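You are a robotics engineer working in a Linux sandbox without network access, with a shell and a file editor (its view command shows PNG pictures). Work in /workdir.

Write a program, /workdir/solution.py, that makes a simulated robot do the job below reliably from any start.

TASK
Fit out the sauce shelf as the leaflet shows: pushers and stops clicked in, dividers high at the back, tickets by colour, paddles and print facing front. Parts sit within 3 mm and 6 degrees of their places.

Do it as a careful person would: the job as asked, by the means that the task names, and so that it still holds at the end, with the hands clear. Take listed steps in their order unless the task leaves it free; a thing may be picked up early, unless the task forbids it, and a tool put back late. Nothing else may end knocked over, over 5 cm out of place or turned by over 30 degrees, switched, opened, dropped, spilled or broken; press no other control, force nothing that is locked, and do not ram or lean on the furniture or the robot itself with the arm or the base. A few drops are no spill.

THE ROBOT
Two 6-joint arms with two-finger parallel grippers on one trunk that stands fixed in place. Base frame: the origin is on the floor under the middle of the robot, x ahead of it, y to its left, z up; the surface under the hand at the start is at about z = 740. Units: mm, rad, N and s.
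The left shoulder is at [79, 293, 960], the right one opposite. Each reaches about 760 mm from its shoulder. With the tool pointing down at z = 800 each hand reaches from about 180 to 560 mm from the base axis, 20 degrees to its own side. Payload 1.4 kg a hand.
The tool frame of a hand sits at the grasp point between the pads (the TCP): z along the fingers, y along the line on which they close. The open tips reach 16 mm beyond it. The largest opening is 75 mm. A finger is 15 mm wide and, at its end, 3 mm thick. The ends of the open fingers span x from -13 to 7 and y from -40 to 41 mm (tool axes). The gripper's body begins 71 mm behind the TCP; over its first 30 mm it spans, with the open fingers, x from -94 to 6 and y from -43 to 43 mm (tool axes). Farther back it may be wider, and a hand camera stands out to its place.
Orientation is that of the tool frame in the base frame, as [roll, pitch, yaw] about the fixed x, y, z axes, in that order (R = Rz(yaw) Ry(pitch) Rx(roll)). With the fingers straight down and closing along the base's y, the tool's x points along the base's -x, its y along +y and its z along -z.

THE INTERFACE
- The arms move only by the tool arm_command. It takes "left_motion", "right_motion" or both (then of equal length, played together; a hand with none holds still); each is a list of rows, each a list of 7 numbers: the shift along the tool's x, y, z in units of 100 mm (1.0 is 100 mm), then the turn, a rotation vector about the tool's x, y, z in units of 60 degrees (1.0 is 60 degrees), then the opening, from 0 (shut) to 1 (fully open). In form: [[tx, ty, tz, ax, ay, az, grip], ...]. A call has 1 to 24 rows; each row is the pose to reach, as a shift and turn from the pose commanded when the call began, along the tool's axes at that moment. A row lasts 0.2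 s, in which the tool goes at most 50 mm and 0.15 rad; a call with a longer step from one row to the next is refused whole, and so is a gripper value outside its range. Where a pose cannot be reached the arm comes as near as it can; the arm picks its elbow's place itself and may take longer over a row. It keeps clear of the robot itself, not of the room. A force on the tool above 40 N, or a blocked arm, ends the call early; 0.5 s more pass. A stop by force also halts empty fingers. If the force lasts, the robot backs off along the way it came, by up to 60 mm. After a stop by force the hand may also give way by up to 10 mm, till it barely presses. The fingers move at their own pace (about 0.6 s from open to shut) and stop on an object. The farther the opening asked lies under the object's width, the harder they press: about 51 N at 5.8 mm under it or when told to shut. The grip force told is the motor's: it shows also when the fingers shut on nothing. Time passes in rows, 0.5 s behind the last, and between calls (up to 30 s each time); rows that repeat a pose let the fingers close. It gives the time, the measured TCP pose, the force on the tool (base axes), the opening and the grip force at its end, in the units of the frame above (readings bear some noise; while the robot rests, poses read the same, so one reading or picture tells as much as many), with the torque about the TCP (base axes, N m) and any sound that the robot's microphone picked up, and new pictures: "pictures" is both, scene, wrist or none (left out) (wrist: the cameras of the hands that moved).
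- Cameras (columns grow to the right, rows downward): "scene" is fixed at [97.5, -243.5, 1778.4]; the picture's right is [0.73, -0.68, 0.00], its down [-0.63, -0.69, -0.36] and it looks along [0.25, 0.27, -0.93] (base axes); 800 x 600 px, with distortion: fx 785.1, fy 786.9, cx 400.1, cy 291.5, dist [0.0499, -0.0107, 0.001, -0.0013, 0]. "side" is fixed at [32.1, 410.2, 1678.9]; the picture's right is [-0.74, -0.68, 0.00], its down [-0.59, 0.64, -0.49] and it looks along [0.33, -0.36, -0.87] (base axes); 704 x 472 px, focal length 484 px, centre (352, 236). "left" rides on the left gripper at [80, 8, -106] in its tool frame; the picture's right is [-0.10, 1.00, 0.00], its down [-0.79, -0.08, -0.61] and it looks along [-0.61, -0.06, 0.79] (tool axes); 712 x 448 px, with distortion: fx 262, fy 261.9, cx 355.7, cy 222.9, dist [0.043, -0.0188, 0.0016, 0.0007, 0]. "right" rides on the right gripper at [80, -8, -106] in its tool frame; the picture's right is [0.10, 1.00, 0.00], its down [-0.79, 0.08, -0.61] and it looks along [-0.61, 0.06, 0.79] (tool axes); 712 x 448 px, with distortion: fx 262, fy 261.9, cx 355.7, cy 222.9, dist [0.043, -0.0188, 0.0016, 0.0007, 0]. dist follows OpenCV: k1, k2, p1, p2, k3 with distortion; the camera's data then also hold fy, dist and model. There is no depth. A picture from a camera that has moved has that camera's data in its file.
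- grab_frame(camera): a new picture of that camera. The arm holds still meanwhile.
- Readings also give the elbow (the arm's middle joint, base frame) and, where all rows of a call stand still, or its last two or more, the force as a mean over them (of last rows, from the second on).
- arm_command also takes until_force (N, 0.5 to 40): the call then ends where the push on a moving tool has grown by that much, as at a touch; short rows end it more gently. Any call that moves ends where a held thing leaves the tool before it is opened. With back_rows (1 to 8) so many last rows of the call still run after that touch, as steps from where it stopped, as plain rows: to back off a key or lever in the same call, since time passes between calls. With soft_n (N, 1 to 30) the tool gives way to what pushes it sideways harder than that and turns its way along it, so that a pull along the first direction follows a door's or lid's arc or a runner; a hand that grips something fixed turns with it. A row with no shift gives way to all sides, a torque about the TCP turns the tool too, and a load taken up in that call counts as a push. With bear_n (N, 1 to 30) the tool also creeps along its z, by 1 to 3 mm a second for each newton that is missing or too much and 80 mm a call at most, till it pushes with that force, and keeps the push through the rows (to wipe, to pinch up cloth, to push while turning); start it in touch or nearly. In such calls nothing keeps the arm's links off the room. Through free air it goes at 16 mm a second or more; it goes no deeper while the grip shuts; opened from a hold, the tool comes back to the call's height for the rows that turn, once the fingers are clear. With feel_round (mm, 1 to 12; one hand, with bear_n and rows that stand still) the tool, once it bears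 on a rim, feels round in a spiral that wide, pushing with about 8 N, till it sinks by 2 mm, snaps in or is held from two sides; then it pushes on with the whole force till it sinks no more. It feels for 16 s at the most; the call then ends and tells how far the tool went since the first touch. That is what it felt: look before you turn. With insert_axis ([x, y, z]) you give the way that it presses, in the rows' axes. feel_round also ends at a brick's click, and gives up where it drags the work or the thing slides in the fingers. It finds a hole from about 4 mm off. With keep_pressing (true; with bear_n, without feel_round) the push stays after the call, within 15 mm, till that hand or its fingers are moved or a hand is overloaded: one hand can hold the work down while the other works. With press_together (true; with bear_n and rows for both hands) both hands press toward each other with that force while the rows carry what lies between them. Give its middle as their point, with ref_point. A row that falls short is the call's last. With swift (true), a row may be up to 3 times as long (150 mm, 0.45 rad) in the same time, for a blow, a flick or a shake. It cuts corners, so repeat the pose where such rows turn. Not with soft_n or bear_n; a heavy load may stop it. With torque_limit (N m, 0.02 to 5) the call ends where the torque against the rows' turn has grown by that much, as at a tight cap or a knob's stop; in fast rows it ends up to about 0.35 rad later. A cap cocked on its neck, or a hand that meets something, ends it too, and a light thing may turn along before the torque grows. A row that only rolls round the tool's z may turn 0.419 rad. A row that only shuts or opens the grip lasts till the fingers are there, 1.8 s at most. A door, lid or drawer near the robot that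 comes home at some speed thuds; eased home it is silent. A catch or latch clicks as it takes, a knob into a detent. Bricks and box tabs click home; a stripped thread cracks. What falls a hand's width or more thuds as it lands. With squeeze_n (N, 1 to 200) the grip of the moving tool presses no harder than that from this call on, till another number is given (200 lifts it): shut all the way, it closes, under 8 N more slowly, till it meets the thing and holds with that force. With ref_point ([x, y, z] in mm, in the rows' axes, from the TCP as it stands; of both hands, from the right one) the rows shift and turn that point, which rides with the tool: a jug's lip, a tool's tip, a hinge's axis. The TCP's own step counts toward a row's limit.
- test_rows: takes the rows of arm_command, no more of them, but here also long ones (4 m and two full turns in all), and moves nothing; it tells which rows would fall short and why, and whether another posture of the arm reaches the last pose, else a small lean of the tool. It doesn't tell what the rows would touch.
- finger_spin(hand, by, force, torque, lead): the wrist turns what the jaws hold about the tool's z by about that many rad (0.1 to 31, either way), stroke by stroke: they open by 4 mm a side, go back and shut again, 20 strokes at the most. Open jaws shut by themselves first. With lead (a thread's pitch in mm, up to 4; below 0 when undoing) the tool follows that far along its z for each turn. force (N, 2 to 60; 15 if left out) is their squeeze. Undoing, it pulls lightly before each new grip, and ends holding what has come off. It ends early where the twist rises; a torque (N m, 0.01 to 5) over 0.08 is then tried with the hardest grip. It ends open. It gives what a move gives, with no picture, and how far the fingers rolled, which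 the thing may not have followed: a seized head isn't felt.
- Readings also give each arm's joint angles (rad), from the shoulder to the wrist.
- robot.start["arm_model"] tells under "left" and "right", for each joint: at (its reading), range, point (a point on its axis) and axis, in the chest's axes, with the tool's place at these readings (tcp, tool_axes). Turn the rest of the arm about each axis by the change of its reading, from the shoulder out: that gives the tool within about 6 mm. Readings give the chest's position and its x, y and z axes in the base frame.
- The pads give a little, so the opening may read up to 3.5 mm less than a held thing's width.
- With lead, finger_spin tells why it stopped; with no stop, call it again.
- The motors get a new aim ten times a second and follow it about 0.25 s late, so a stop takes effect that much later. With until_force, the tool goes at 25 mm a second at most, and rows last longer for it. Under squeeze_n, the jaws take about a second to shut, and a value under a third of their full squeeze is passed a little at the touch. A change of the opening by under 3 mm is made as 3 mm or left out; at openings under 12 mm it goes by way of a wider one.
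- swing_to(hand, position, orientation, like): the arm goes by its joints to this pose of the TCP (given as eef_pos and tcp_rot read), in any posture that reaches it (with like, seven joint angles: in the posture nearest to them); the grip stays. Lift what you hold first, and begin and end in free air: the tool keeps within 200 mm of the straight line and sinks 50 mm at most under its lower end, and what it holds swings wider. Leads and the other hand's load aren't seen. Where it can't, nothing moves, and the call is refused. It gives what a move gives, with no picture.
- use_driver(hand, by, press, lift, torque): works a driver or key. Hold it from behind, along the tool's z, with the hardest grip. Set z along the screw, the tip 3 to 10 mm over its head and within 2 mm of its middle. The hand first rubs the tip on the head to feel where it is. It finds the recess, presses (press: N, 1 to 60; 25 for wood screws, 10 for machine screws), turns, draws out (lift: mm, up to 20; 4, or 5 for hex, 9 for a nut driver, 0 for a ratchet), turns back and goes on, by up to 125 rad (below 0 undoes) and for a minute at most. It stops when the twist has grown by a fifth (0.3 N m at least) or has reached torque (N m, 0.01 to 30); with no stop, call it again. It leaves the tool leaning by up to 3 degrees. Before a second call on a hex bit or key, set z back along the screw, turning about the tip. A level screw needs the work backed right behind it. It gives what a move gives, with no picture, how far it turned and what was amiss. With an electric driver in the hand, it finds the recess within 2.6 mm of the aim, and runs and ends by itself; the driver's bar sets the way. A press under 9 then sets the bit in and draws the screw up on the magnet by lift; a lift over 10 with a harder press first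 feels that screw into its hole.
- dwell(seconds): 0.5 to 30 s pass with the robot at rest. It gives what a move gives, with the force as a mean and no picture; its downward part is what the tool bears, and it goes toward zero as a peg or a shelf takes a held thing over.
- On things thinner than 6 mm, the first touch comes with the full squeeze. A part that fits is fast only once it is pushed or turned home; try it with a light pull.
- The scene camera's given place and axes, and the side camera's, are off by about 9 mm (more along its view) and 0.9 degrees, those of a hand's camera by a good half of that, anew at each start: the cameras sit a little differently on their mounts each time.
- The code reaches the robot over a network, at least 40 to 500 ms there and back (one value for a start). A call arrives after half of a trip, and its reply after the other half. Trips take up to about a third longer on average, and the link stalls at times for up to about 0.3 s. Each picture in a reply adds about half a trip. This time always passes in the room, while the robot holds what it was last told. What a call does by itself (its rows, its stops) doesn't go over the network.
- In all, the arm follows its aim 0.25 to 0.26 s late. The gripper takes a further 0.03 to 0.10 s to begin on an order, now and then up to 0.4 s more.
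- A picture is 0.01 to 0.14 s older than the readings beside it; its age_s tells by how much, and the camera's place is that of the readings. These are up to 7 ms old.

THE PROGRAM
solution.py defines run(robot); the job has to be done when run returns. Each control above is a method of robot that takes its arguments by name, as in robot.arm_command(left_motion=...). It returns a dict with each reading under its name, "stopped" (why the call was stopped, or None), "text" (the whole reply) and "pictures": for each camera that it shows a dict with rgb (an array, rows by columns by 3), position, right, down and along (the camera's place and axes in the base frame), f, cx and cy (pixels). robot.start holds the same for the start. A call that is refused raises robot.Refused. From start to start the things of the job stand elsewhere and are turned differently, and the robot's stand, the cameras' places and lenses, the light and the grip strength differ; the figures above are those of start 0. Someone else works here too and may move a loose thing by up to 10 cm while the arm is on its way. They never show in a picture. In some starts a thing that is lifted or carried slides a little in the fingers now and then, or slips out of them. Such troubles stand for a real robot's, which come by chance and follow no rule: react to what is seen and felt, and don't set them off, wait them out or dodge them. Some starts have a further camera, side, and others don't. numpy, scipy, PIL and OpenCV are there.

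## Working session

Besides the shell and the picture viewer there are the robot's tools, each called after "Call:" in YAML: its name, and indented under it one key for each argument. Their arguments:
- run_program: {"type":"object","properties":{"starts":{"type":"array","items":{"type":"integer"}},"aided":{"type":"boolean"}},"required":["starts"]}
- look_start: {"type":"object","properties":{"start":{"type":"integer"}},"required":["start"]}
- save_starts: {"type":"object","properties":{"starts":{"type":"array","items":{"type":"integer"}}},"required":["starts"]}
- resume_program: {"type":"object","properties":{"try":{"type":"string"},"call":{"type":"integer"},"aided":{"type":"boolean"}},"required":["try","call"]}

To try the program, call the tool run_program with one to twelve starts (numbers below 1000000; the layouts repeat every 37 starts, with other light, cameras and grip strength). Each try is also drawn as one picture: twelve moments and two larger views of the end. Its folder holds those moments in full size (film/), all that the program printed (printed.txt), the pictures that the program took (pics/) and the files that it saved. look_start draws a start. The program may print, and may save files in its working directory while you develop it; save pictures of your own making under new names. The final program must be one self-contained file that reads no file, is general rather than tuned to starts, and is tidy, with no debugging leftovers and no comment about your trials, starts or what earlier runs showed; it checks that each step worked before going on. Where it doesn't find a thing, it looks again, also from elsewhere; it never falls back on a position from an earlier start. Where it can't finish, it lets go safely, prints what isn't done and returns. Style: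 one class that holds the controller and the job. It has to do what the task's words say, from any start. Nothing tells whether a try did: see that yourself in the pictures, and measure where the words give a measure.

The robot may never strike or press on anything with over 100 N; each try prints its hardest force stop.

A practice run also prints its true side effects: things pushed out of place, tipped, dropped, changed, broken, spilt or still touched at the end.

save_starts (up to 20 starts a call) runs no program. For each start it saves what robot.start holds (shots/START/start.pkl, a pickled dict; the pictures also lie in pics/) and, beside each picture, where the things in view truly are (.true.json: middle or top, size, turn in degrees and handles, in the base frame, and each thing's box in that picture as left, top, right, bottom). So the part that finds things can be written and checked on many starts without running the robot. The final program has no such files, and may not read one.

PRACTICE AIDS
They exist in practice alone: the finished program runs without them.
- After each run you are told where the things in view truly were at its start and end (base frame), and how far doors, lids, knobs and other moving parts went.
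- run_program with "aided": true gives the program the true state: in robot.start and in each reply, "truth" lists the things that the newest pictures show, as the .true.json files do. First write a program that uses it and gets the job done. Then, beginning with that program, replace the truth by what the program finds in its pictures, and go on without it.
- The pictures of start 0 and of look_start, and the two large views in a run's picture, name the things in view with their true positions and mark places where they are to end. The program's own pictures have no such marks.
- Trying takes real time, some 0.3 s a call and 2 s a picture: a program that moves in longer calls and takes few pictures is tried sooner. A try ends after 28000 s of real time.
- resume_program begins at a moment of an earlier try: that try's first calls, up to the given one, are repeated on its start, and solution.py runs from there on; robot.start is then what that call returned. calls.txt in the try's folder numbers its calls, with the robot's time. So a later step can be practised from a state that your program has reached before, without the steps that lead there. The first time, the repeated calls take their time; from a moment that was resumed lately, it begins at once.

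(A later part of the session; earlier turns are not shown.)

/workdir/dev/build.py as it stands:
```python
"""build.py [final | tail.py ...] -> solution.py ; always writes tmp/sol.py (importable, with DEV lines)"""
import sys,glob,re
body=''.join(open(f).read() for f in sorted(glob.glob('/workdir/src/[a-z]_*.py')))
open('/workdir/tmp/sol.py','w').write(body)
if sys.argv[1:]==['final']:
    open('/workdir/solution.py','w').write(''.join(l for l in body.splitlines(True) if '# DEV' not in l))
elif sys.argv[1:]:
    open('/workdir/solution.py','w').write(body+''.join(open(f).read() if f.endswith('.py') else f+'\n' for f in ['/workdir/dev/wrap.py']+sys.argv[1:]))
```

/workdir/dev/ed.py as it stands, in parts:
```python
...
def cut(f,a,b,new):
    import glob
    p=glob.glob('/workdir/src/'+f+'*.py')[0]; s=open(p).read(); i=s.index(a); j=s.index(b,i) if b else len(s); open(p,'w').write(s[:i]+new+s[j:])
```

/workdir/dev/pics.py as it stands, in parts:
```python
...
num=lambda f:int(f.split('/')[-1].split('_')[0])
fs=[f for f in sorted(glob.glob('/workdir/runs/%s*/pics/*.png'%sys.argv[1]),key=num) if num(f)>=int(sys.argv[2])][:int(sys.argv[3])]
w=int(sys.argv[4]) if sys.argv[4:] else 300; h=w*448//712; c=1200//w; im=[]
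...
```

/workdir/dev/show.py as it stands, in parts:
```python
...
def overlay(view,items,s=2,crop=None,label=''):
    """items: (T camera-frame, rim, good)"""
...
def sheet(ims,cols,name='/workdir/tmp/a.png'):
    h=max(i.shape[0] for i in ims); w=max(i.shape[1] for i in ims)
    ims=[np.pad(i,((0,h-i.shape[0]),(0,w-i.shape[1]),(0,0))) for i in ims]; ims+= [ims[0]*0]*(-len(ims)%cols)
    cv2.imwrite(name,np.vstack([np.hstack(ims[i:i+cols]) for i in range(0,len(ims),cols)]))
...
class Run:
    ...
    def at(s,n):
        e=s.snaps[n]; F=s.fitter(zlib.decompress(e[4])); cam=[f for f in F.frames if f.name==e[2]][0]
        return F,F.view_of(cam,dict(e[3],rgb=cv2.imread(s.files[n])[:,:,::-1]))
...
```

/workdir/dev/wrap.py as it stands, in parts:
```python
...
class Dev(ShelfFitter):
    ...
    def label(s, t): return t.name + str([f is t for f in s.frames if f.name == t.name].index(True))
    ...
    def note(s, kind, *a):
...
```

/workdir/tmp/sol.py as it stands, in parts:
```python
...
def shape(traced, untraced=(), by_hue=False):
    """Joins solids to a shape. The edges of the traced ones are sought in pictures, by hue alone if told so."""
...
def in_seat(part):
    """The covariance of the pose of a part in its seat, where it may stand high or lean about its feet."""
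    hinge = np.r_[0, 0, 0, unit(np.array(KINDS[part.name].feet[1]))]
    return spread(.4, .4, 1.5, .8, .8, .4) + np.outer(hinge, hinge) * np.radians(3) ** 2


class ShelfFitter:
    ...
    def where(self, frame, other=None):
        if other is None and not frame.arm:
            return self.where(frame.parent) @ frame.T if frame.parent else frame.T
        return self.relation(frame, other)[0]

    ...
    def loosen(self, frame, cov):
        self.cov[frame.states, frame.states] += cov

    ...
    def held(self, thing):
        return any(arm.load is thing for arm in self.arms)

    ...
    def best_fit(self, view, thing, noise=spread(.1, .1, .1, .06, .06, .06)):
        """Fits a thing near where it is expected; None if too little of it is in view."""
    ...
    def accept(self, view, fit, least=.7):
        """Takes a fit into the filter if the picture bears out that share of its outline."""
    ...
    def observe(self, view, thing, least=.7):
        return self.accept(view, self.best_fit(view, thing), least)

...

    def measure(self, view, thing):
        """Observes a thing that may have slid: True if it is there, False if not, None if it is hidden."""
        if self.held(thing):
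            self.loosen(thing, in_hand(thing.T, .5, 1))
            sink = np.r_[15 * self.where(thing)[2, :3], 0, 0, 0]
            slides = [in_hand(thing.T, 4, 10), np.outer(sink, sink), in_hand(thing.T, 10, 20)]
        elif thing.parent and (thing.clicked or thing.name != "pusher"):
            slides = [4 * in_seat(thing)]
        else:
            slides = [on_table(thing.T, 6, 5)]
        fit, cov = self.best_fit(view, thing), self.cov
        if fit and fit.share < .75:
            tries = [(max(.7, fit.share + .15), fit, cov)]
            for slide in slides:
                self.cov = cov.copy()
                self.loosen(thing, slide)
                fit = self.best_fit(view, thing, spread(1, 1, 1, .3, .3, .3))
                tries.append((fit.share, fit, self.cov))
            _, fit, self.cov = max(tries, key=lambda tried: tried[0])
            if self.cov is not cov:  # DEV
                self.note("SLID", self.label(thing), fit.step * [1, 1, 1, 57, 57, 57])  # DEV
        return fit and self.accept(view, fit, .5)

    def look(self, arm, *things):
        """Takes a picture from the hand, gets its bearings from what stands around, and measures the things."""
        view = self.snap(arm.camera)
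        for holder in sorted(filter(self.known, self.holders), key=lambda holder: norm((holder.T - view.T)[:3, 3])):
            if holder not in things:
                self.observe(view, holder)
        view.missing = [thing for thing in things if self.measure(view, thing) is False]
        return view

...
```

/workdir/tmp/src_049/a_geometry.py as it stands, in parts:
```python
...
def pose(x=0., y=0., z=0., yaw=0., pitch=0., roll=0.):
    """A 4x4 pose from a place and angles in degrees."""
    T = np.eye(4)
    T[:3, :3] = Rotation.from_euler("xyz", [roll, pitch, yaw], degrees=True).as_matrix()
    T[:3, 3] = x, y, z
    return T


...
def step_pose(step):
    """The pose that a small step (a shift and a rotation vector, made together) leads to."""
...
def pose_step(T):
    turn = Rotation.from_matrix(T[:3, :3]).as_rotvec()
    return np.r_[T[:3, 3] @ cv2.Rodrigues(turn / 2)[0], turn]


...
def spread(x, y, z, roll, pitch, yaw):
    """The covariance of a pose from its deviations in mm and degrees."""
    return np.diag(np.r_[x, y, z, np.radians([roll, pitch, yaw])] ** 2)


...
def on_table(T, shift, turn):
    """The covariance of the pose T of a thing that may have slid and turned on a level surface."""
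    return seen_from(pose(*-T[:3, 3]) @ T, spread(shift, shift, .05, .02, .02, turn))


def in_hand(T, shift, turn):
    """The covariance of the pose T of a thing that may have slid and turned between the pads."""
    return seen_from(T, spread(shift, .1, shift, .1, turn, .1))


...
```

View /workdir/runs/050_start409/film.png

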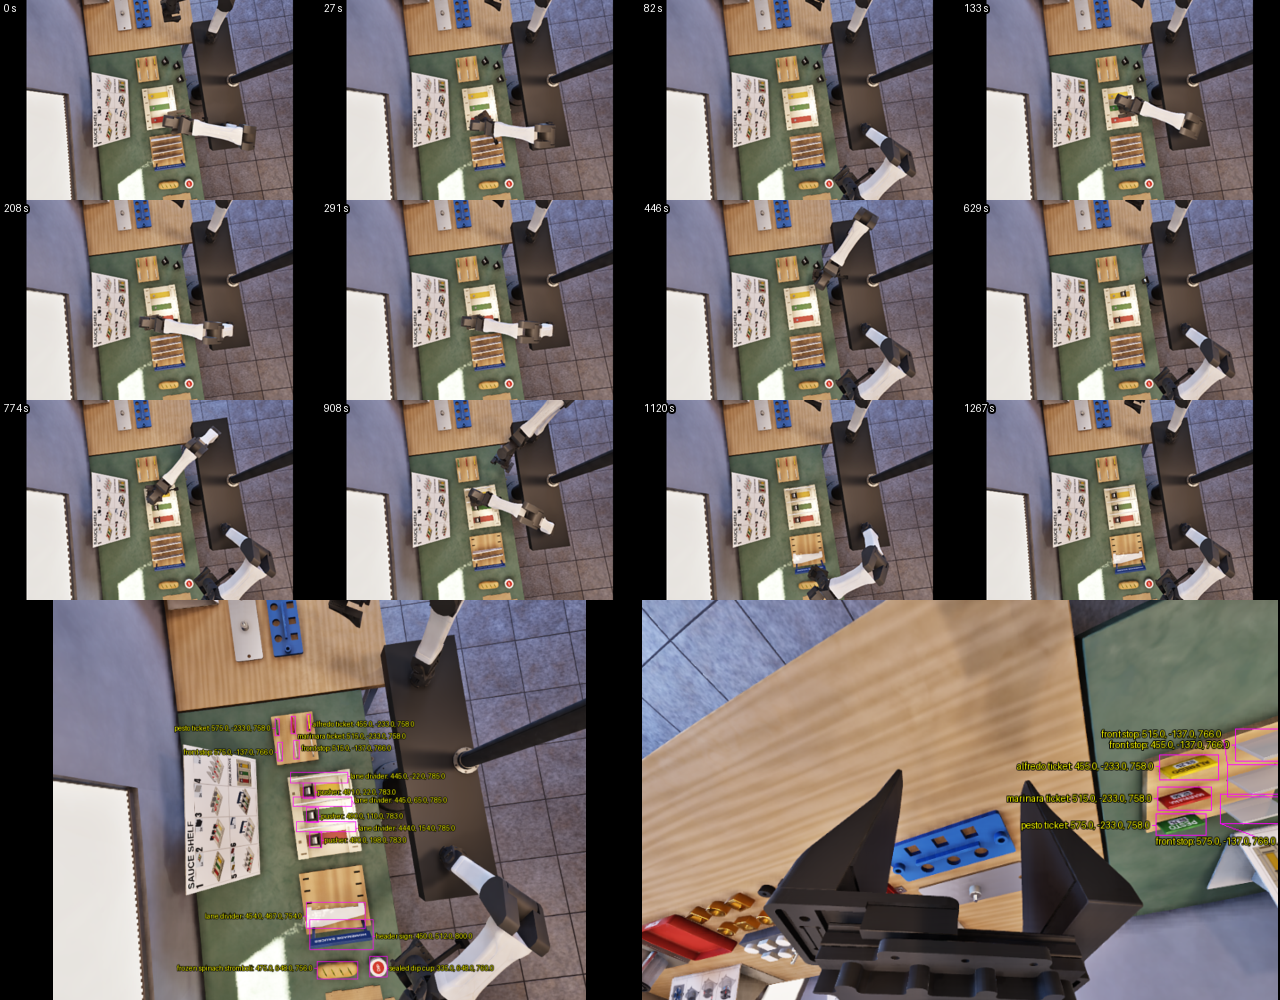

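```bash
cd /workdir; cat dev/ev; grep -E 'MISHAP|\] move|SLID|gauge' runs/050_start409/log.txt | cut -c1-190 | head -40; echo; grep -E 'MISHAP|\] move' runs/050_start400/log.txt | cut -c1-190 | tail -8; echo; grep -E 'MISHAP|\] move' runs/050_start405/log.txt | cut -c1-190 | tail -12
```

```text
#!/bin/bash
# ev RUN [from [to]] : main events only
f=$(ls -d /workdir/runs/$1*|head -1)/log.txt
awk -F'[][]' -v a=${2:-0} -v b=${3:-99999} '$2+0>=a && $2+0<=b' $f | grep "${G:-move \|MISHAP\|stopped \[\|SLID\|watch\| gap }" | grep -v "MISHAP.*stopped short" | sed "s/  */ /g; s/\['t: [0-9.]*', //; s/hand out of reach, approached as far as the arm can//; s/, \"[a-z]* joints allow[^\"]*\"\]//; s/the arm would meet the robot's//; s/; the commanded pose is now the measured one//; s/\([0-9]\.[0-9]\)[0-9]/\1/g" | cut -c1-${W:-150}
[68] move pusher0 left cost 5.37 [ 0.33  0.   38.12] [ 0.26  0.   -0.97] to [48. 88. 14.] [1. 0. 0.] True
[92] MISHAP something is in the left hand's way
[112] gauge [28.58 28.47] [ 0.96 -0.12 -2.39  0.01  0.08 -0.  ]
[126] gauge [25.74 25.71] [ 1.17 -0.15 -2.38  0.    0.15 -0.  ]
[140] gauge [22.98 22.94] [ 1.1  -0.16 -2.38  0.    0.3   0.  ]
[154] gauge [20.46 20.41] [ 0.95 -0.16 -2.37  0.    0.46  0.  ]
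[158] SLID pusher0 [  2.96   0.26  -5.82   0.01 -21.49   0.27]
[168] gauge [13.54 11.76] [ 0.63 -0.14 -2.21  0.01  0.01 -0.  ]
[172] SLID shelf0 [-11.46  -7.97   5.12   0.15  -0.95  -1.82]
[182] gauge [7.84 7.7 ] [-0.48  0.09  1.02  0.   -0.01  0.01]
[184] MISHAP the pusher doesn't go in
[194] SLID pusher0 [-0.66  0.05  1.47  0.08  2.87 -0.27]
[200] move pusher0 left cost 8.11 [-22.5   0.   51. ] [ 0.  0. -1.] to [48. 88. 14.] [1. 0. 0.] True
[218] MISHAP dropped on purpose
[240] move pusher2 right cost 10.56 [ 0.33  0.   38.12] [ 0.26  0.   -0.97] to [-15.35 -88.    14.  ] [1. 0. 0.] False
[264] move pusher2 left cost 4.96 [ 0.33  0.   38.12] [ 0.26  0.   -0.97] to [48. 88. 14.] [1. 0. 0.] True
[299] move pusher1 right cost 10.56 [ 0.33  0.   38.12] [ 0.26  0.   -0.97] to [-15.35 -88.    14.  ] [1. 0. 0.] False
[324] move pusher1 left cost 4.85 [ 0.33  0.   38.12] [ 0.26  0.   -0.97] to [48.  0. 14.] [1. 0. 0.] True
[359] move pusher0 right cost 12.66 [ 1.42  0.   39.37] [-0.13  0.   -0.99] to [ 290.   -103.35  740.  ] [0. 1. 0.] False
[384] move pusher0 right cost 7.22 [-23.42   0.    49.62] [ 0.38  0.   -0.92] to [ 48. -88.  14.] [1. 0. 0.] True
[412] move divider0 left cost 5.46 [ 6.08  0.   51.62] [ 0.38  0.   -0.92] to [   0. -132.   11.] [1. 0. 0.] True
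[454] move divider1 left cost 5.21 [ 6.08  0.   51.62] [ 0.38  0.   -0.92] to [  0. -44.  11.] [1. 0. 0.] True
[491] move divider2 left cost 5.07 [ 6.33  0.   52.12] [ 0.26  0.   -0.97] to [ 0. 44. 11.] [1. 0. 0.] True
[530] move divider3 left cost 7.76 [34.33  0.   59.12] [ 0.26  0.   -0.97] to [  0. 132.  11.] [1. 0. 0.] True
[548] MISHAP dropped on purpose
[569] MISHAP there is no divider that a hand can bring to its place
[585] MISHAP there is no divider that a hand can bring to its place
[601] MISHAP there is no divider that a hand can bring to its place
[617] MISHAP there is no divider that a hand can bring to its place
[633] MISHAP there is no divider that a hand can bring to its place
[649] MISHAP there is no divider that a hand can bring to its place

[369] move divider2 left cost 5.32 [ 6.08  0.   51.62] [ 0.38  0.   -0.92] to [  0. -44.  11.] [1. 0. 0.] True
[407] move divider3 left cost 8.04 [34.33  0.   59.12] [ 0.26  0.   -0.97] to [ 0. 44. 11.] [1. 0. 0.] True
[447] move divider0 left cost 18.09 [  8.6 -14.5  36.3] [0. 1. 0.] to other hand False
[463] move over right cost 17.63 [-39.1   0.   40.9] [ 0.87  0.   -0.5 ] at [436.32  76.32 963.06] [ 0.   -0.5  -0.87] [ 0.5   0.75 -0.44] True
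[517] move header0 left cost 7.58 [  0.     4.24 108.  ] [-0.   -0.71 -0.71] to [101.   0.  10.] [1. 0. 0.] True
[536] MISHAP dropped on purpose
[557] move header0 left cost 18.66 [14.5 -1.4 99.5] [-1.  0.  0.] to other hand False
[575] move over right cost 17.83 [ -0.  -29.1 106.9] [ 0.    0.87 -0.5 ] at [499.49  86.34 958.71] [ 0.   -0.5  -0.87] [ 0.5   0.74 -0.45] True

[409] move divider3 left cost 8.18 [34.33  0.   59.12] [ 0.26  0.   -0.97] to [ 0. 44. 11.] [1. 0. 0.] True
[449] move divider2 left cost 18.60 [  8.6 -14.5  36.3] [0. 1. 0.] to other hand False
[465] move over right cost 17.86 [-39.1   0.   40.9] [ 0.87  0.   -0.5 ] at [436.2   76.32 962.25] [-0.   -0.5  -0.87] [ 0.5   0.75 -0.44] True
[516] move header0 left cost 8.07 [  0.     4.21 107.45] [-0.   -0.79 -0.61] to [101.   0.  10.] [1. 0. 0.] True
[537] MISHAP dropped on purpose
[558] MISHAP there is no header that a hand can bring to its place
[629] MISHAP a header is nowhere to be seen
[635] MISHAP there is no header that a hand can bring to its place
[706] MISHAP a header is nowhere to be seen
[712] MISHAP there is no header that a hand can bring to its place
[728] move header0 left cost 15.31 [-15.39  54.38  99.5 ] [ 0.98 -0.21  0.  ] to other hand False
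[748] move over right cost 13.82 [ -0.  -29.1 106.9] [ 0.    0.87 -0.5 ] at [291.3  -88.65 925.83] [-0.   -0.77 -0.64] [ 0.28  0.72 -0.63] True
```

```bash
cd /workdir; export OMP_NUM_THREADS=1; awk -F'[][]' '$2+0>=66 && $2+0<=114' runs/050_start409/log.txt | cut -c1-200 | sed 's/  */ /g'; python dev/show.py 050_start409 full 72 77 83 87 98 116 158 172
```

```text
[66] fit rack1 OK sh 1.00 n 47 blur 0.6 chi 0 [-0.17 0.12 -0.01 0.01 0.06 -0.01]
[66] fit rack0 OK sh 1.00 n 40 blur 0.6 chi 1 [-0.38 -0.04 -0.33 0.03 0.01 -0.03]
[66] fit shelf0 OK sh 0.98 n 752 blur 6.0 chi 0 [ 0.87 0.17 0. -0.04 -0.01 -0.16]
[66] slide -15.11 10.90 [-15.1 -0.17 -0.01 -0.02 -0. 0.15] [-0.63 1.03 2.54]
[68] move pusher0 left cost 5.37 [ 0.33 0. 38.12] [ 0.26 0. -0.97] to [48. 88. 14.] [1. 0. 0.] True
[73] fit shelf0 OK sh 0.91 n 792 blur 1.9 chi 11 [-4.25 -1.86 -0.8 -0.28 0.31 -0.06]
[73] fit rack0 OK sh 1.00 n 47 blur 0.6 chi 0 [-0.15 -0. -0.13 0.02 -0.02 -0.03]
[73] fit rack1 OK sh 1.00 n 74 blur 0.3 chi 1 [-0.54 -0.06 -0.12 -0. -0.05 0.01]
[73] fit pusher0 OK sh 0.79 n 180 blur 0.9 chi 10 [ 0.55 1. -0.19 -0.05 -0.02 -0.54]
[75] settle [-0.04 0.51 -0.95] [ 1.82 -1.33 5.31 -6.49 0.84 2.77] [-0.83 0.09 -4.89 -0.85 1.35 -2.13]
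[77] fit shelf0 OK sh 0.94 n 668 blur 0.8 chi 2 [-0.51 -0.31 -0.1 -0. 0.07 0.04]
[77] fit rack1 OK sh 0.71 n 62 blur 0.3 chi 0 [-0.03 -0.03 -0.18 -0. 0.03 0. ]
[77] fit pusher0 OK sh 0.84 n 143 blur 0.7 chi 1 [ 0.32 -0.03 -0.06 -0.01 0.01 0.06]
[77] grasp pusher [-0.15 0.26 -0.95 -0.09 0.17 -0.07]
[82] fit shelf0 OK sh 0.93 n 794 blur 0.8 chi 5 [ 0.13 -0.02 -0.71 -0.15 0.1 0.11]
[82] fit rack0 OK sh 1.00 n 52 blur 0.4 chi 0 [ 0.1 0.01 0.16 -0.02 -0.04 0.02]
[82] fit rack1 OK sh 1.00 n 71 blur 0.2 chi 1 [-0.15 -0.05 -0.18 0.01 -0.02 -0.01]
[82] fit pusher0 OK sh 0.98 n 130 blur 2.0 chi 1 [ 0.01 -0.16 -0.2 -0.03 0.11 0.16]
[82] held pusher [ 0.47 -0.12 -0.93 -0.03 0.3 0.13] 33.10
[87] fit rack1 OK sh 1.00 n 39 blur 1.9 chi 1 [ 0.98 0.08 0.48 0.03 -0.12 -0.08]
[87] fit rack0 OK sh 1.00 n 25 blur 1.2 chi 0 [ 0.17 -0.04 0.29 -0.02 0. 0.02]
[87] fit shelf0 OK sh 0.94 n 324 blur 0.6 chi 6 [ 0.55 -0.55 -0.05 0.03 -0.06 0.07]
[87] fit pusher0 BAD sh 0.36 n 128 blur 3.1 chi 10 [ 2.01 0.35 2.1 0.1 0.53 -0.07]
[87] fit pusher0 BAD sh 0.50 n 154 blur 11.2 chi 17 [ 9.53 -1.04 -3.77 -0.23 -30.05 -0.4 ]
[87] fit pusher0 BAD sh 0.51 n 168 blur 18.3 chi 21 [ -4.53 -3.38 -33.55 0.38 3.59 -0.16]
[87] fit pusher0 BAD sh 0.37 n 130 blur 24.6 chi 1 [ 1.38 0.84 3.97 -0.11 -1.75 -0.04]
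[88] settle [ 0.38 1.09 -22.03] [ 0.69 36.32 24.46 -54.17 0.02 1.59] [ 0.44 3.23 5.05 -5.92 1.88 2.37]
[89] settle [ 0.1 0.89 -21.87] [ 0.14 36.56 23.21 -51.8 -1.28 -0.97] [ 0.48 9.98 11.8 -12.67 1.88 2.08]
[90] settle [ 0.86 2.04 -22.08] [ 2.2 38.43 20.77 -51.2 -1.26 -0.91] [ 0.84 16.73 18.55 -19.42 1.57 1.98]
[91] settle [ -0.12 1.3 -21.98] [ 1.26 45.81 6.31 -35.36 1.51 -0.18] [ 1.32 23.48 21.37 -26.17 2.01 1.95]
[92] MISHAP something is in the left hand's way
[97] MARK 0
[102] fit rack1 OK sh 1.00 n 39 blur 1.4 chi 3 [-0.19 1.16 0.82 0.15 0.01 0.03]
[102] fit rack0 OK sh 1.00 n 27 blur 0.9 chi 2 [ 1.45 -0.01 0.91 -0.08 -0.05 0.16]
[102] fit shelf0 OK sh 0.95 n 327 blur 0.5 chi 2 [ 0.4 0.06 -0.11 -0.05 -0.06 0.04]
[102] fit pusher0 BAD sh 0.25 n 124 blur 4.4 chi 5 [-3.68 0.3 2.45 0.25 3.9 -0.01]
[102] fit pusher0 BAD sh 0.60 n 148 blur 11.6 chi 21 [ 16.62 -0.29 -14.58 -0.13 -32.03 -0.06]
[102] fit pusher0 BAD sh 0.45 n 143 blur 18.3 chi 15 [ 5.19 -0.55 -33.28 -0.95 -6.95 -0.73]
[102] fit pusher0 BAD sh 0.58 n 150 blur 24.8 chi 5 [ 16.98 -0.42 -15.82 -0.17 -31.86 -0.06]
[103] settle [ 3.58 1.38 -19.94] [ 2.42 35.09 19.04 -56.51 0.04 0.41] [ 1.07 0.14 12.19 -13.2 -2.41 -0.42]
[104] settle [ 6.15 1.19 -18.28] [ 1.21 35.94 10.92 -55.34 -5.27 -0.53] [ 1.58 6.89 17.1 -19.95 -3.14 -0.44]
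[105] settle [ 6.31 1.21 -18.04] [ 2.47 36.86 8.45 -53.32 -2.06 -0.24] [ 2.43 13.64 20.88 -26.7 -4.06 -0.46]
[106] settle [ 6.18 0.96 -17.94] [ 1.97 36.53 8.62 -53.12 -2.13 -0.7 ] [ 3.25 20.39 24.7 -33.45 -4.86 -0.5 ]
[107] above [-6.08 -0.8 31.28 -5.92 -0.8 31.2 ]
[108] wiggle 4 [-8.24 -1.14 28.87 -8.07 -1.14 28.67] [0. 0. 0. 0.] [-4.3, 1.4, 10.1] None
[109] wiggle 4 [-8.62 -1.14 28.87 -8.44 -1.14 28.73] [0.2 0.11 0.2 0.11] [-2.1, -0.1, 10.7] None
[110] wiggle 4 [-8.76 -1.5 28.82 -8.56 -1.5 28.68] [0.4 0.23 0.4 0.23] [-2.4, -1.0, 10.8] None
[111] wiggle 4 [-9.06 -1.42 28.64 -8.94 -1.42 28.54] [0.6 0.38 0.6 0.38] [-3.6, 0.3, 11.4] None
[112] wiggle 4 [-8.41 -1.3 28.58 -8.28 -1.3 28.47] [0.8 0.52 0.8 0.52] [-3.1, -1.4, 10.4] None
[112] gauge [28.58 28.47] [ 0.96 -0.12 -2.39 0.01 0.08 -0. ]
```

View /workdir/tmp/a.png

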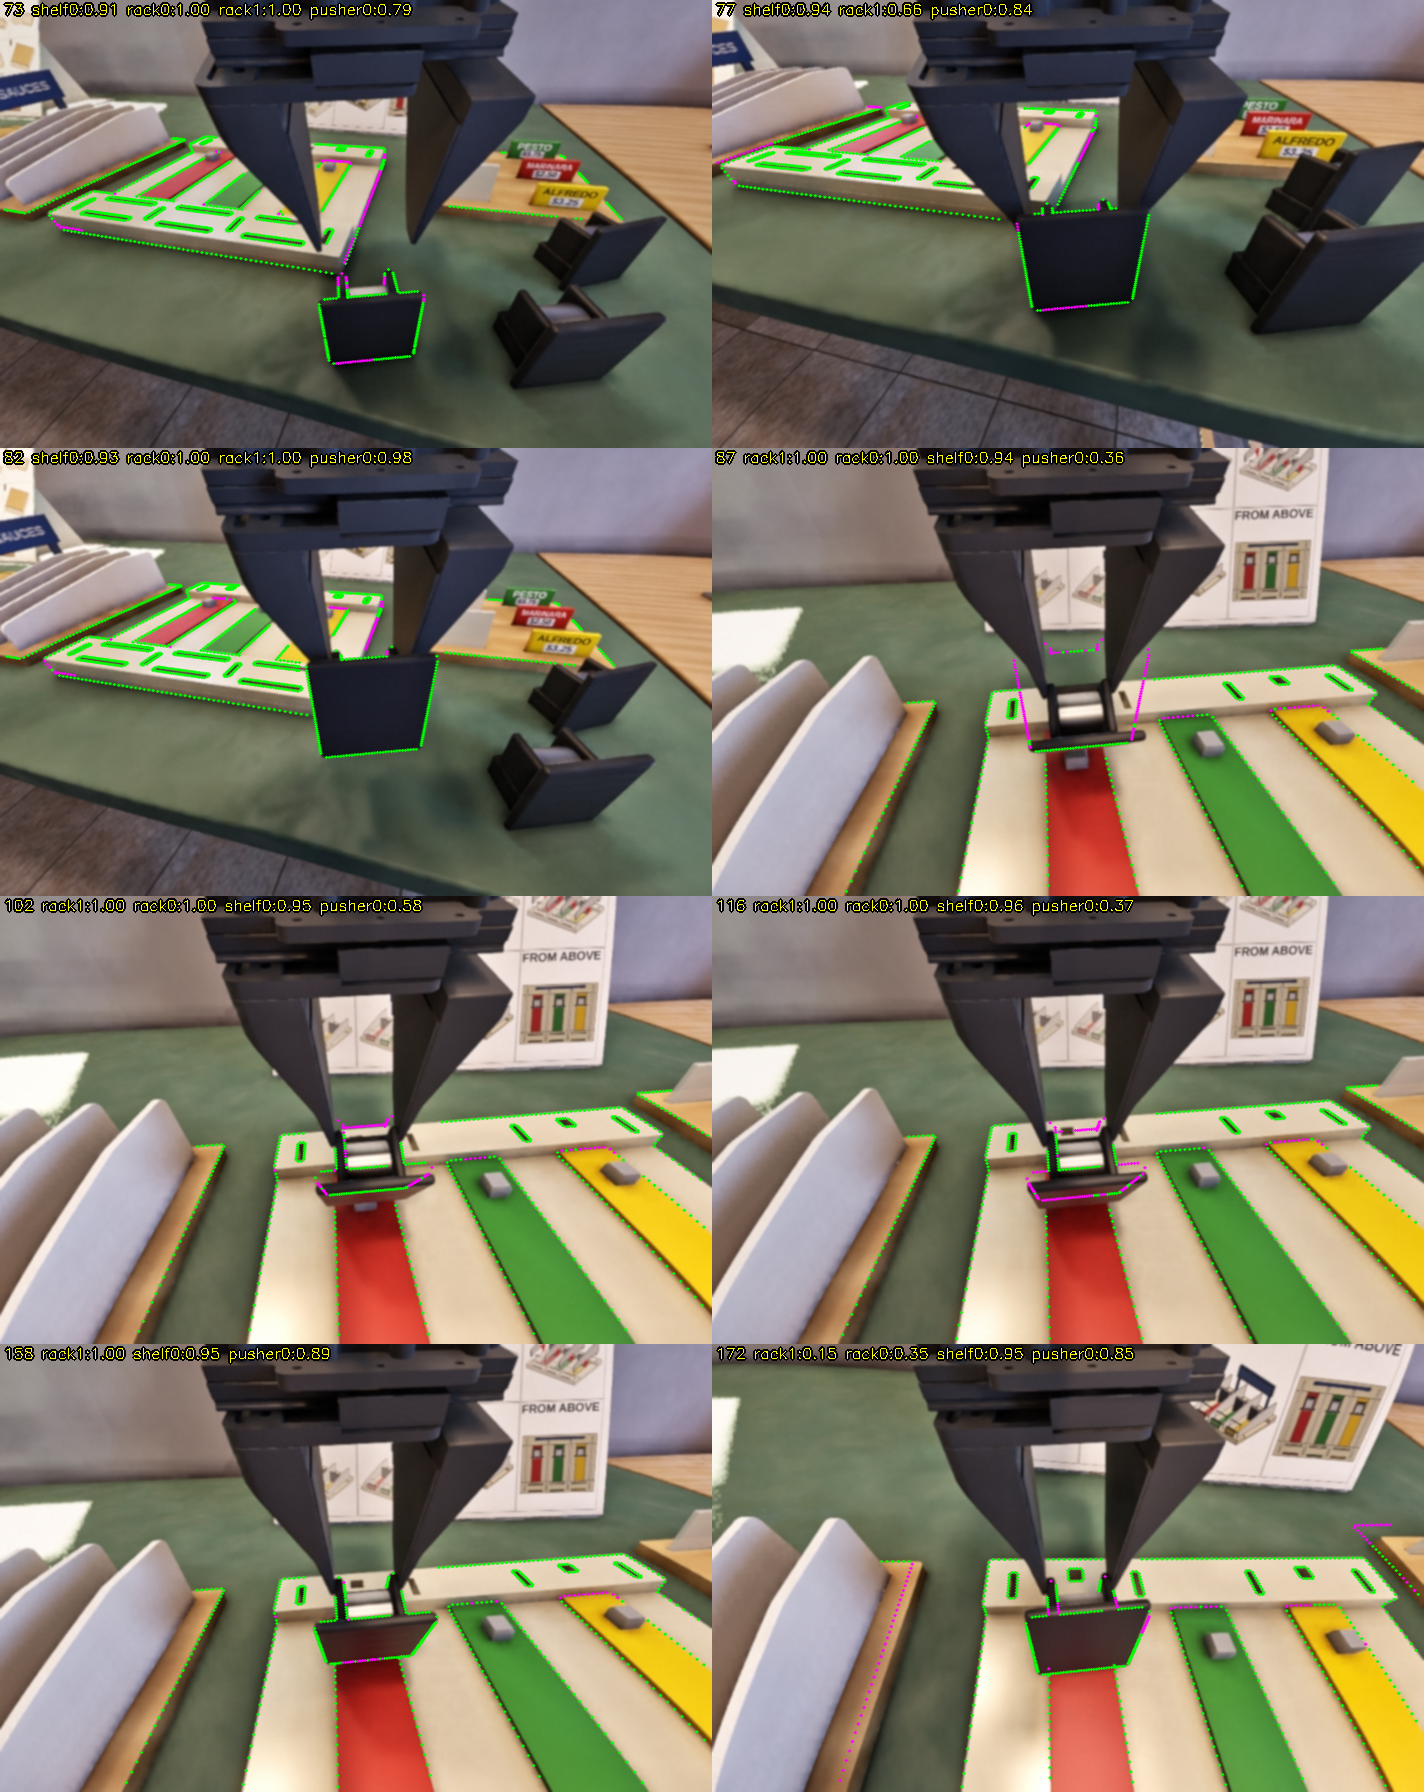

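```bash
cd /workdir; cat src/e_motion.py; sed -n 1,75p src/a_geometry.py; cat dev/show.py | head -50
```

```text
    # ------------------------------------------------------------ moving

    def play(self, arm, aims):
        """Runs the arm through joint aims, a row each."""
        poses, last = [forward(arm.chain, arm.aim)[0]], arm.aim
        for aim in aims:
            step = inv(poses[-1]) @ forward(arm.chain, aim)[0]
            rows = int(max(norm(step[:3, 3]) / 42, norm(pose_step(step)[3:]) / .135)) + 1
            poses += [forward(arm.chain, q)[0] for q in np.linspace(last, aim, rows + 1)[1:]]
            last = aim
        arm.aim = last
        for first in range(0, len(poses) - 1, 24):
            steps = [inv(poses[first]) @ T for T in poses[first + 1:first + 25]]
            rows = [[*T[:3, 3] / 100, *pose_step(T)[3:] / np.radians(60), arm.gap / FULL_GAP] for T in steps]
            self.take_reading(self.robot.arm_command(**{arm.side + "_motion": np.array(rows).tolist()}))
            if self.reading["stopped"] or "out of reach" in self.reading["text"]:
                self.note("stopped", [l for l in self.reading["text"].split("\n") if not l.startswith(("left_", "right_", "chest"))], aims[-1])  # DEV
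                reason = self.reading["stopped"] or "out of reach"
                for halted in self.arms:
                    if halted is arm or halted.side in reason:
                        self.regain_aim(halted)
                raise RuntimeError(f"the {arm.side} arm stopped short ({reason})")

    def regain_aim(self, arm):
        """Rows count from the last aim, which a stop leaves unknown; an absolute order sets it again."""
        place, turn, angles = (self.reading[arm.side + key] for key in ("_eef_pos", "_tcp_rot", "_joint angles"))
        arm.aim, arm.bias = arm.q, np.zeros(6)
        self.take_reading(self.robot.swing_to(hand=arm.side, position=place, orientation=turn, like=angles))

    def angles_for(self, arm, T):
        """The joint readings at which the hand truly has the pose T."""
        q = joint_angles(arm.chain, pose(*arm.chain.origin) @ inv(arm.base.T) @ T, .975)
        q = q - (self.causes(arm, q, 0) * arm.errors).sum(0)
        return np.clip(q, arm.chain.low + .06, arm.chain.high - .06)

    def follow(self, arm, path):
        """Moves through joint angles, aiming beyond them by what friction holds back, and learns how much that is."""
        heading = np.tanh(np.diff([arm.q, *path], axis=0) / .0007)
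        self.play(arm, path + arm.bias + TRAIL * heading)
        if norm((forward(arm.chain, path[-1])[0] - self.read_pose(arm))[:3, 3]) > 24:
            raise RuntimeError(f"something is in the {arm.side} hand's way")
        miss = np.clip(path[-1] - arm.q, -.015, .015) * np.abs(heading[-1])
        arm.bias = np.clip(arm.bias + .45 * miss, -.04, .04)

    def glide(self, arm, T, pace=25.):
        """Moves the hand along a straight line, by about pace mm a row."""
        start = self.where(arm.hand)
        turn, shift = pose_step(inv(start) @ T)[3:], T[:3, 3] - start[:3, 3]
        rows = int(max(norm(shift), 220 * norm(turn)) / pace) + 1
        self.follow(arm, np.array([
            self.angles_for(arm, pose(*shift * share) @ start @ step_pose(np.r_[0, 0, 0, turn * share]))
            for share in np.linspace(0, 1, rows + 1)[1:]]))

    def settle(self, arm, T, tolerance, pace, points=((0, 0, 0),)):
        """Glides to T and corrects until the points of the hand are within tolerance of their places."""
        for _ in range(4):
            self.glide(arm, T, pace)
            miss = carry(T - self.where(arm.hand), points)
            self.note("settle", miss[0], (self.angles_for(arm, T) - arm.q) * 1000, arm.bias * 1000)  # DEV
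            if norm(miss * (1, 1, .5), axis=1).max() < tolerance:
                break

    def raised(self, arm, T, height):
        """T, moved clear of the robot and by height over the table, and tipped forward if it is out of reach."""
        corners = [arm.hand.shape.corners, arm.housing.corners]
        if arm.load:
            corners.append(carry(arm.load.T, arm.load.shape.corners))
        pivot = pose(*(T @ arm.load.T if arm.load else T)[:3, 3])
        for pitch in range(0, 46, 3):
            U = pivot @ pose(pitch=-pitch) @ inv(pivot) @ T
            points = carry(U, np.vstack(corners))
            U = pose(max(0, -ahead_of_robot(points)), 0, max(0, TABLE_Z + height - points[:, 2].min())) @ U
            if norm((self.hand_at(arm, self.angles_for(arm, pose(4, 0, 4) @ U)) - pose(4, 0, 4) @ U)[:3, 3]) < 1:
                break
        return U

    def travel(self, arm, T):
        """Goes up, across above everything, and down to T."""
        here = self.where(arm.hand)
        way = np.linspace(here[:2, 3], T[:2, 3], 8)
        corners = np.vstack([[*way[0], TABLE_Z + 58]] + [carry(self.where(thing), thing.shape.corners)
                                                         for thing in self.things() if thing is not arm.load])
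        height = corners[norm(corners[:, None, :2] - way, axis=2).min(1) < 200, 2].max() - TABLE_Z + 24
        start, end = self.raised(arm, here, height), self.raised(arm, T, height)
        if start[2, 3] > here[2, 3] + 5:
            self.glide(arm, start)
        goal = self.angles_for(arm, end)
        path = np.linspace(arm.q, goal, int(np.abs(goal - arm.q).max() / .08) + 2)[1:-1]
        self.follow(arm, np.array([*(self.angles_for(arm, self.raised(arm, self.hand_at(arm, q), height))
                                     for q in path), goal]))
        if end[2, 3] > T[2, 3] + 1:
            self.glide(arm, T)

    def hand_at(self, arm, q):
        """The hand's true pose at the joint readings q."""
        tool = forward(arm.chain, q + (self.causes(arm, q, 0) * arm.errors).sum(0))[0]
        return arm.base.T @ pose(*-arm.chain.origin) @ tool

    def open_to(self, arm, gap):
        arm.gap = float(np.clip(gap, 0, FULL_GAP))
        self.play(arm, [arm.aim] * 2)

    def park(self, arm):
        spot = tool_pose(245, arm.sense * 500, TABLE_Z + 220, yaw=arm.sense * 30)
        if norm((self.where(arm.hand) - spot)[:3, 3]) > 60:
            self.travel(arm, spot)

    def engage(self, arm):
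        """Gives an arm the room to work."""
        self.park(self.other(arm))

    def other(self, arm):
        return self.left if arm is self.right else self.right

    def lean(self, arm, q, forces, points):
        """The aim at which the arm, held at q, pushes with forces at points of the room."""
        wrench = np.c_[np.atleast_2d(forces), np.cross(np.atleast_2d(points), forces)].sum(0)
        return q + arm.bias + forward(arm.chain, q)[1].T @ wrench / 1000 / STIFFNESS

    def cramp(self, arm, aim):
        """By how much an aim has the hand nearer to the robot than the arm would follow."""
        corners = np.vstack([arm.hand.shape.corners, arm.housing.corners])
        return max(0, 3 - ahead_of_robot(carry(forward(arm.chain, aim)[0], corners)))

    def eased(self, arm, aim):
        """An aim that leans ahead as far as it must to stay clear of the robot."""
        for _ in range(20):
            if self.cramp(arm, aim):
                aim = self.lean(arm, aim - arm.bias, (.25, 0, 0), self.where(arm.hand)[:3, 3])
        return aim

"""Fits out the sauce shelf in the leaflet's order: pushers, stops, dividers, tickets, header.

One Kalman filter holds the errors of both arms, the cameras' mounts and the pose of every thing.
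Each picture refines it by fitting the things' outlines to the edges seen.  Lengths are in mm.
"""
import functools
import itertools
from types import SimpleNamespace as Record

import cv2
import numpy as np
from numpy.linalg import inv, norm
from scipy.spatial import ConvexHull
from scipy.spatial.transform import Rotation


# ---------------------------------------------------------------- poses

def pose(x=0., y=0., z=0., yaw=0., pitch=0., roll=0.):
    """A 4x4 pose from a place and angles in degrees."""
    T = np.eye(4)
    T[:3, :3] = Rotation.from_euler("xyz", [roll, pitch, yaw], degrees=True).as_matrix()
    T[:3, 3] = x, y, z
    return T


def tool_pose(x, y, z, yaw=0., pitch=0.):
    """A hand that points down and, by pitch, ahead; its camera is behind it."""
    return pose(x, y, z, yaw, 180 - pitch)


def step_pose(step):
    """The pose that a small step (a shift and a rotation vector, made together) leads to."""
    turn = np.array(step[3:], float)
    T = np.eye(4)
    T[:3, :3] = cv2.Rodrigues(turn)[0]
    T[:3, 3] = cv2.Rodrigues(turn / 2)[0] @ step[:3]
    return T


def pose_step(T):
    turn = Rotation.from_matrix(T[:3, :3]).as_rotvec()
    return np.r_[T[:3, 3] @ cv2.Rodrigues(turn / 2)[0], turn]


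def adjoint(T):
    """Turns a small step in the frame T into the same step in T's parent frame."""
    A = np.zeros((6, 6))
    A[:3, :3] = A[3:, 3:] = T[:3, :3]
    A[:3, 3:] = np.cross(T[:3, 3], T[:3, :3].T).T
    return A


def carry(T, points):
    return np.asarray(points, float) @ T[:3, :3].T + T[:3, 3]


def unit(v):
    return v / (norm(v, axis=-1, keepdims=True) + 1e-9)


def spread(x, y, z, roll, pitch, yaw):
    """The covariance of a pose from its deviations in mm and degrees."""
    return np.diag(np.r_[x, y, z, np.radians([roll, pitch, yaw])] ** 2)


def seen_from(T, cov):
    """A covariance of steps in a frame, as one of steps in the frame T that lies in it."""
    return adjoint(inv(T)) @ cov @ adjoint(inv(T)).T


def on_table(T, shift, turn):
    """The covariance of the pose T of a thing that may have slid and turned on a level surface."""
    return seen_from(pose(*-T[:3, 3]) @ T, spread(shift, shift, .05, .02, .02, turn))

import sys; sys.path[:0]=['/workdir/tmp','/workdir/dev']
from sol import *
np.set_printoptions(precision=2,suppress=True,linewidth=200)
def overlay(view,items,s=2,crop=None,label=''):
    """items: (T camera-frame, rim, good)"""
    im=cv2.resize(view.image[:,:,::-1],None,fx=s,fy=s,interpolation=cv2.INTER_CUBIC).clip(0,255).astype(np.uint8); U=[]
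    for T,rim,good in items:
        uv=project(view,carry(T,rim.points)); U.append(uv)
        for k,u in enumerate((uv+.5)*s-.5): cv2.circle(im,(int(u[0]*8),int(u[1]*8)),7,(255,255,0) if good is None else (0,255,0) if good[k] else (255,0,255),-1,cv2.LINE_AA,3)
    if crop:
        c=(U[0].min(0)+U[0].max(0))/2*s; im=cv2.getRectSubPix(im,crop,(int(c[0])+.5,int(c[1])+.5))
    if view.camera.name in('left','right'): im=im[::-1,::-1].copy()
    cv2.putText(im,label,(3,14),0,.5,(0,0,0),3); cv2.putText(im,label,(3,14),0,.5,(0,255,255),1)
    return im
def sheet(ims,cols,name='/workdir/tmp/a.png'):
    h=max(i.shape[0] for i in ims); w=max(i.shape[1] for i in ims)
    ims=[np.pad(i,((0,h-i.shape[0]),(0,w-i.shape[1]),(0,0))) for i in ims]; ims+= [ims[0]*0]*(-len(ims)%cols)
    cv2.imwrite(name,np.vstack([np.hstack(ims[i:i+cols]) for i in range(0,len(ims),cols)]))
def pusher_T(t):
    T=pose(yaw=t['yaw']+90,pitch=-90 if t['tilt'] else 0); return pose(*t['centre'])@T@pose(2.5,0,-29)
def deg(v): return np.r_[v[:3],np.degrees(v[3:])]
import pickle,glob,zlib,os
class Run:
    def __init__(s,name):
        s.dir=sorted(glob.glob(f'/workdir/runs/{name}*'))[0]; d=pickle.load(open(s.dir+'/log.pkl','rb')); s.start=d['start']; s.log=d['log']; s.marks=d['marks']
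        s.snaps={e[1]:e for e in s.log if e[0]=='snap'}
        files=[f for f in sorted(glob.glob(s.dir+'/pics/*.png'),key=lambda f:int(os.path.basename(f).split('_')[0])) if not os.path.basename(f).startswith('000')]
        s.files=dict(zip(s.snaps,files[-len(s.snaps):]))
    def fitter(s,b):
        F=ShelfFitter(Record(start=s.start)); forms=[f.shape for f in F.frames]; F.__dict__.update(pickle.loads(b))
        for f,x in zip(F.frames,forms): f.shape=x; f.whole=None
        F.record(F.steps[0], F.steps[0].fitted)
        for a in F.arms: a.hand.shape=hand_shape(F.reading[a.side+'_finger_gap'],a.sense)
        F.label=lambda t:t.name; F.notes=[]; F.note=lambda *a:F.notes.append(a); return F
    def at(s,n):
        e=s.snaps[n]; F=s.fitter(zlib.decompress(e[4])); cam=[f for f in F.frames if f.name==e[2]][0]
        return F,F.view_of(cam,dict(e[3],rgb=cv2.imread(s.files[n])[:,:,::-1]))
    def show(s,n,scale=1,crop=None,first=None):
        F,v=s.at(n); fits=[e for e in s.log if e[0]=='fit' and e[1]==n]; fits=list({e[2]:e for e in fits}.values())
        if first: fits.sort(key=lambda e:not e[2].startswith(first))
        return overlay(v,[(e[3],Record(points=e[4]),e[5]) for e in fits],scale,crop if fits else None,'%d '%n+' '.join('%s:%.2f'%(e[2],e[5].mean()) for e in fits))
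if __name__=='__main__':
    R=Run(sys.argv[1]); mode=sys.argv[2]; ns=[min(R.snaps,key=lambda n:abs(n-int(a))) for a in sys.argv[3:]]
    if mode=='full': sheet([R.show(n) for n in ns],2)
    elif mode=='big': sheet([R.show(n,2) for n in ns],1)
    else: sheet([R.show(n,2.5,(470,400),mode) for n in ns],3)
```

```bash
cd /workdir; export OMP_NUM_THREADS=1; sed -n 76,84p src/a_geometry.py; python - <<'E'
import sys; sys.path.insert(0,'dev')
from ed import *
cut('d','    def measure(self','    def look(self','''    def slides(self, thing):
        """Where a thing may have slid unseen: poses, each with a covariance. A held one may swing at the fingertips."""
        T = thing.T
        if not self.held(thing):
            seated = thing.parent and (thing.clicked or thing.name != "pusher")
            return [(T, 4 * in_seat(thing) if seated else on_table(T, 6, 5))]
        sink = np.r_[-15 * self.where(thing)[2, :3], 0, 0, 0]
        swung = [pose(z=12, pitch=angle) @ pose(z=-12) @ T @ step_pose(sink) for angle in (-50, -25, 25, 50)]
        return [(T, in_hand(T, 4, 10)), (T, np.outer(sink, sink)), (T, in_hand(T, 10, 20)),
                *((U, in_hand(U, 6, 10)) for U in swung)]

    def measure(self, view, thing):
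        """Observes a thing that may have slid: True if it is there, False if not, None if it is hidden."""
        if self.held(thing):
            self.loosen(thing, in_hand(thing.T, .5, 1))
        first, T, cov = self.best_fit(view, thing), thing.T, self.cov
        if first is None:
            return None
        tries = [(max(.7, first.share + .15), first, T, cov)]
        for U, slide in self.slides(thing) if first.share < .75 else ():
            thing.T, self.cov = U, cov.copy()
            self.loosen(thing, slide)
            fit = self.best_fit(view, thing, spread(1, 1, 1, .3, .3, .3))
            if fit and fit.count > first.count / 2:
                tries.append((fit.share - .1 * (U is not T), fit, U, self.cov))
        _, fit, thing.T, self.cov = max(tries, key=lambda tried: tried[0])
        if self.cov is not cov:  # DEV
            self.note("SLID", self.label(thing), pose_step(inv(T) @ thing.T @ step_pose(fit.step)) * [1, 1, 1, 57, 57, 57], "swung" * (thing.T is not T))  # DEV
        return self.accept(view, fit, .5)

''')
E
cat dev/ed.py; python dev/build.py; cat > dev/replay_slid.py <<'E'
"""replays looks in which a held part's first fit was below .75"""
from show import *
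import re
ims=[]
for d in sorted(sum((glob.glob('/workdir/runs/%s*'%a) for a in sys.argv[1:]),[])):
    if not os.path.exists(d+'/log.pkl'): continue
    R=Run(d.split('/')[-1]); seen=set()
    for n,name,sh in re.findall(r'^\[(\d+)\] fit (\w+) \w+ +sh ([\d.]+)',open(d+'/log.txt').read(),re.M):
        if (n,name) in seen: continue
        seen.add((n,name))
        if float(sh)>=.75 or name[:4] in('shel','rack','hand') or int(n) not in R.snaps: continue
        F,v=R.at(int(n)); p=[f for f in F.frames if f.name==name[:-1]][int(name[-1])]
        if not F.held(p): continue
        for h in F.holders: F.observe(v,h)
        F.notes.clear(); ok=F.measure(v,p); sl=[x for x in F.notes if x[0]=='SLID']
        print(d[-12:].replace('start',''),n,name,ok,' '.join('%.2f'%x[5].share for x in F.notes if x[0]=='fit'),*([sl[0][2].round().astype(int),sl[0][3]] if sl else []))
        if sl and sl[0][3] or not ok: ims.append(overlay(v,[(F.where(p,v.camera),Record(points=p.shape.points[::4]),None)],1.2,(300,240),d[-3:]+' '+n))
if ims: sheet(ims,4)
E
cd dev; python replay_slid.py 050 041 037
```

```text
def in_hand(T, shift, turn):
    """The covariance of the pose T of a thing that may have slid and turned between the pads."""
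    return seen_from(T, spread(shift, .1, shift, .1, turn, .1))


# ---------------------------------------------------------------- arm kinematics

STIFFNESS = np.array([80., 80., 80., 10., 10., 10.])       # of the joints' servos, N m / rad
def sub(f,a,b):
    import glob
    p=glob.glob('/workdir/src/'+f+'*.py')[0]; s=open(p).read(); assert s.count(a)>=1,(f,a); open(p,'w').write(s.replace(a,b))
def cut(f,a,b,new):
    import glob
    p=glob.glob('/workdir/src/'+f+'*.py')[0]; s=open(p).read(); i=s.index(a); j=s.index(b,i) if b else len(s); open(p,'w').write(s[:i]+new+s[j:])
```

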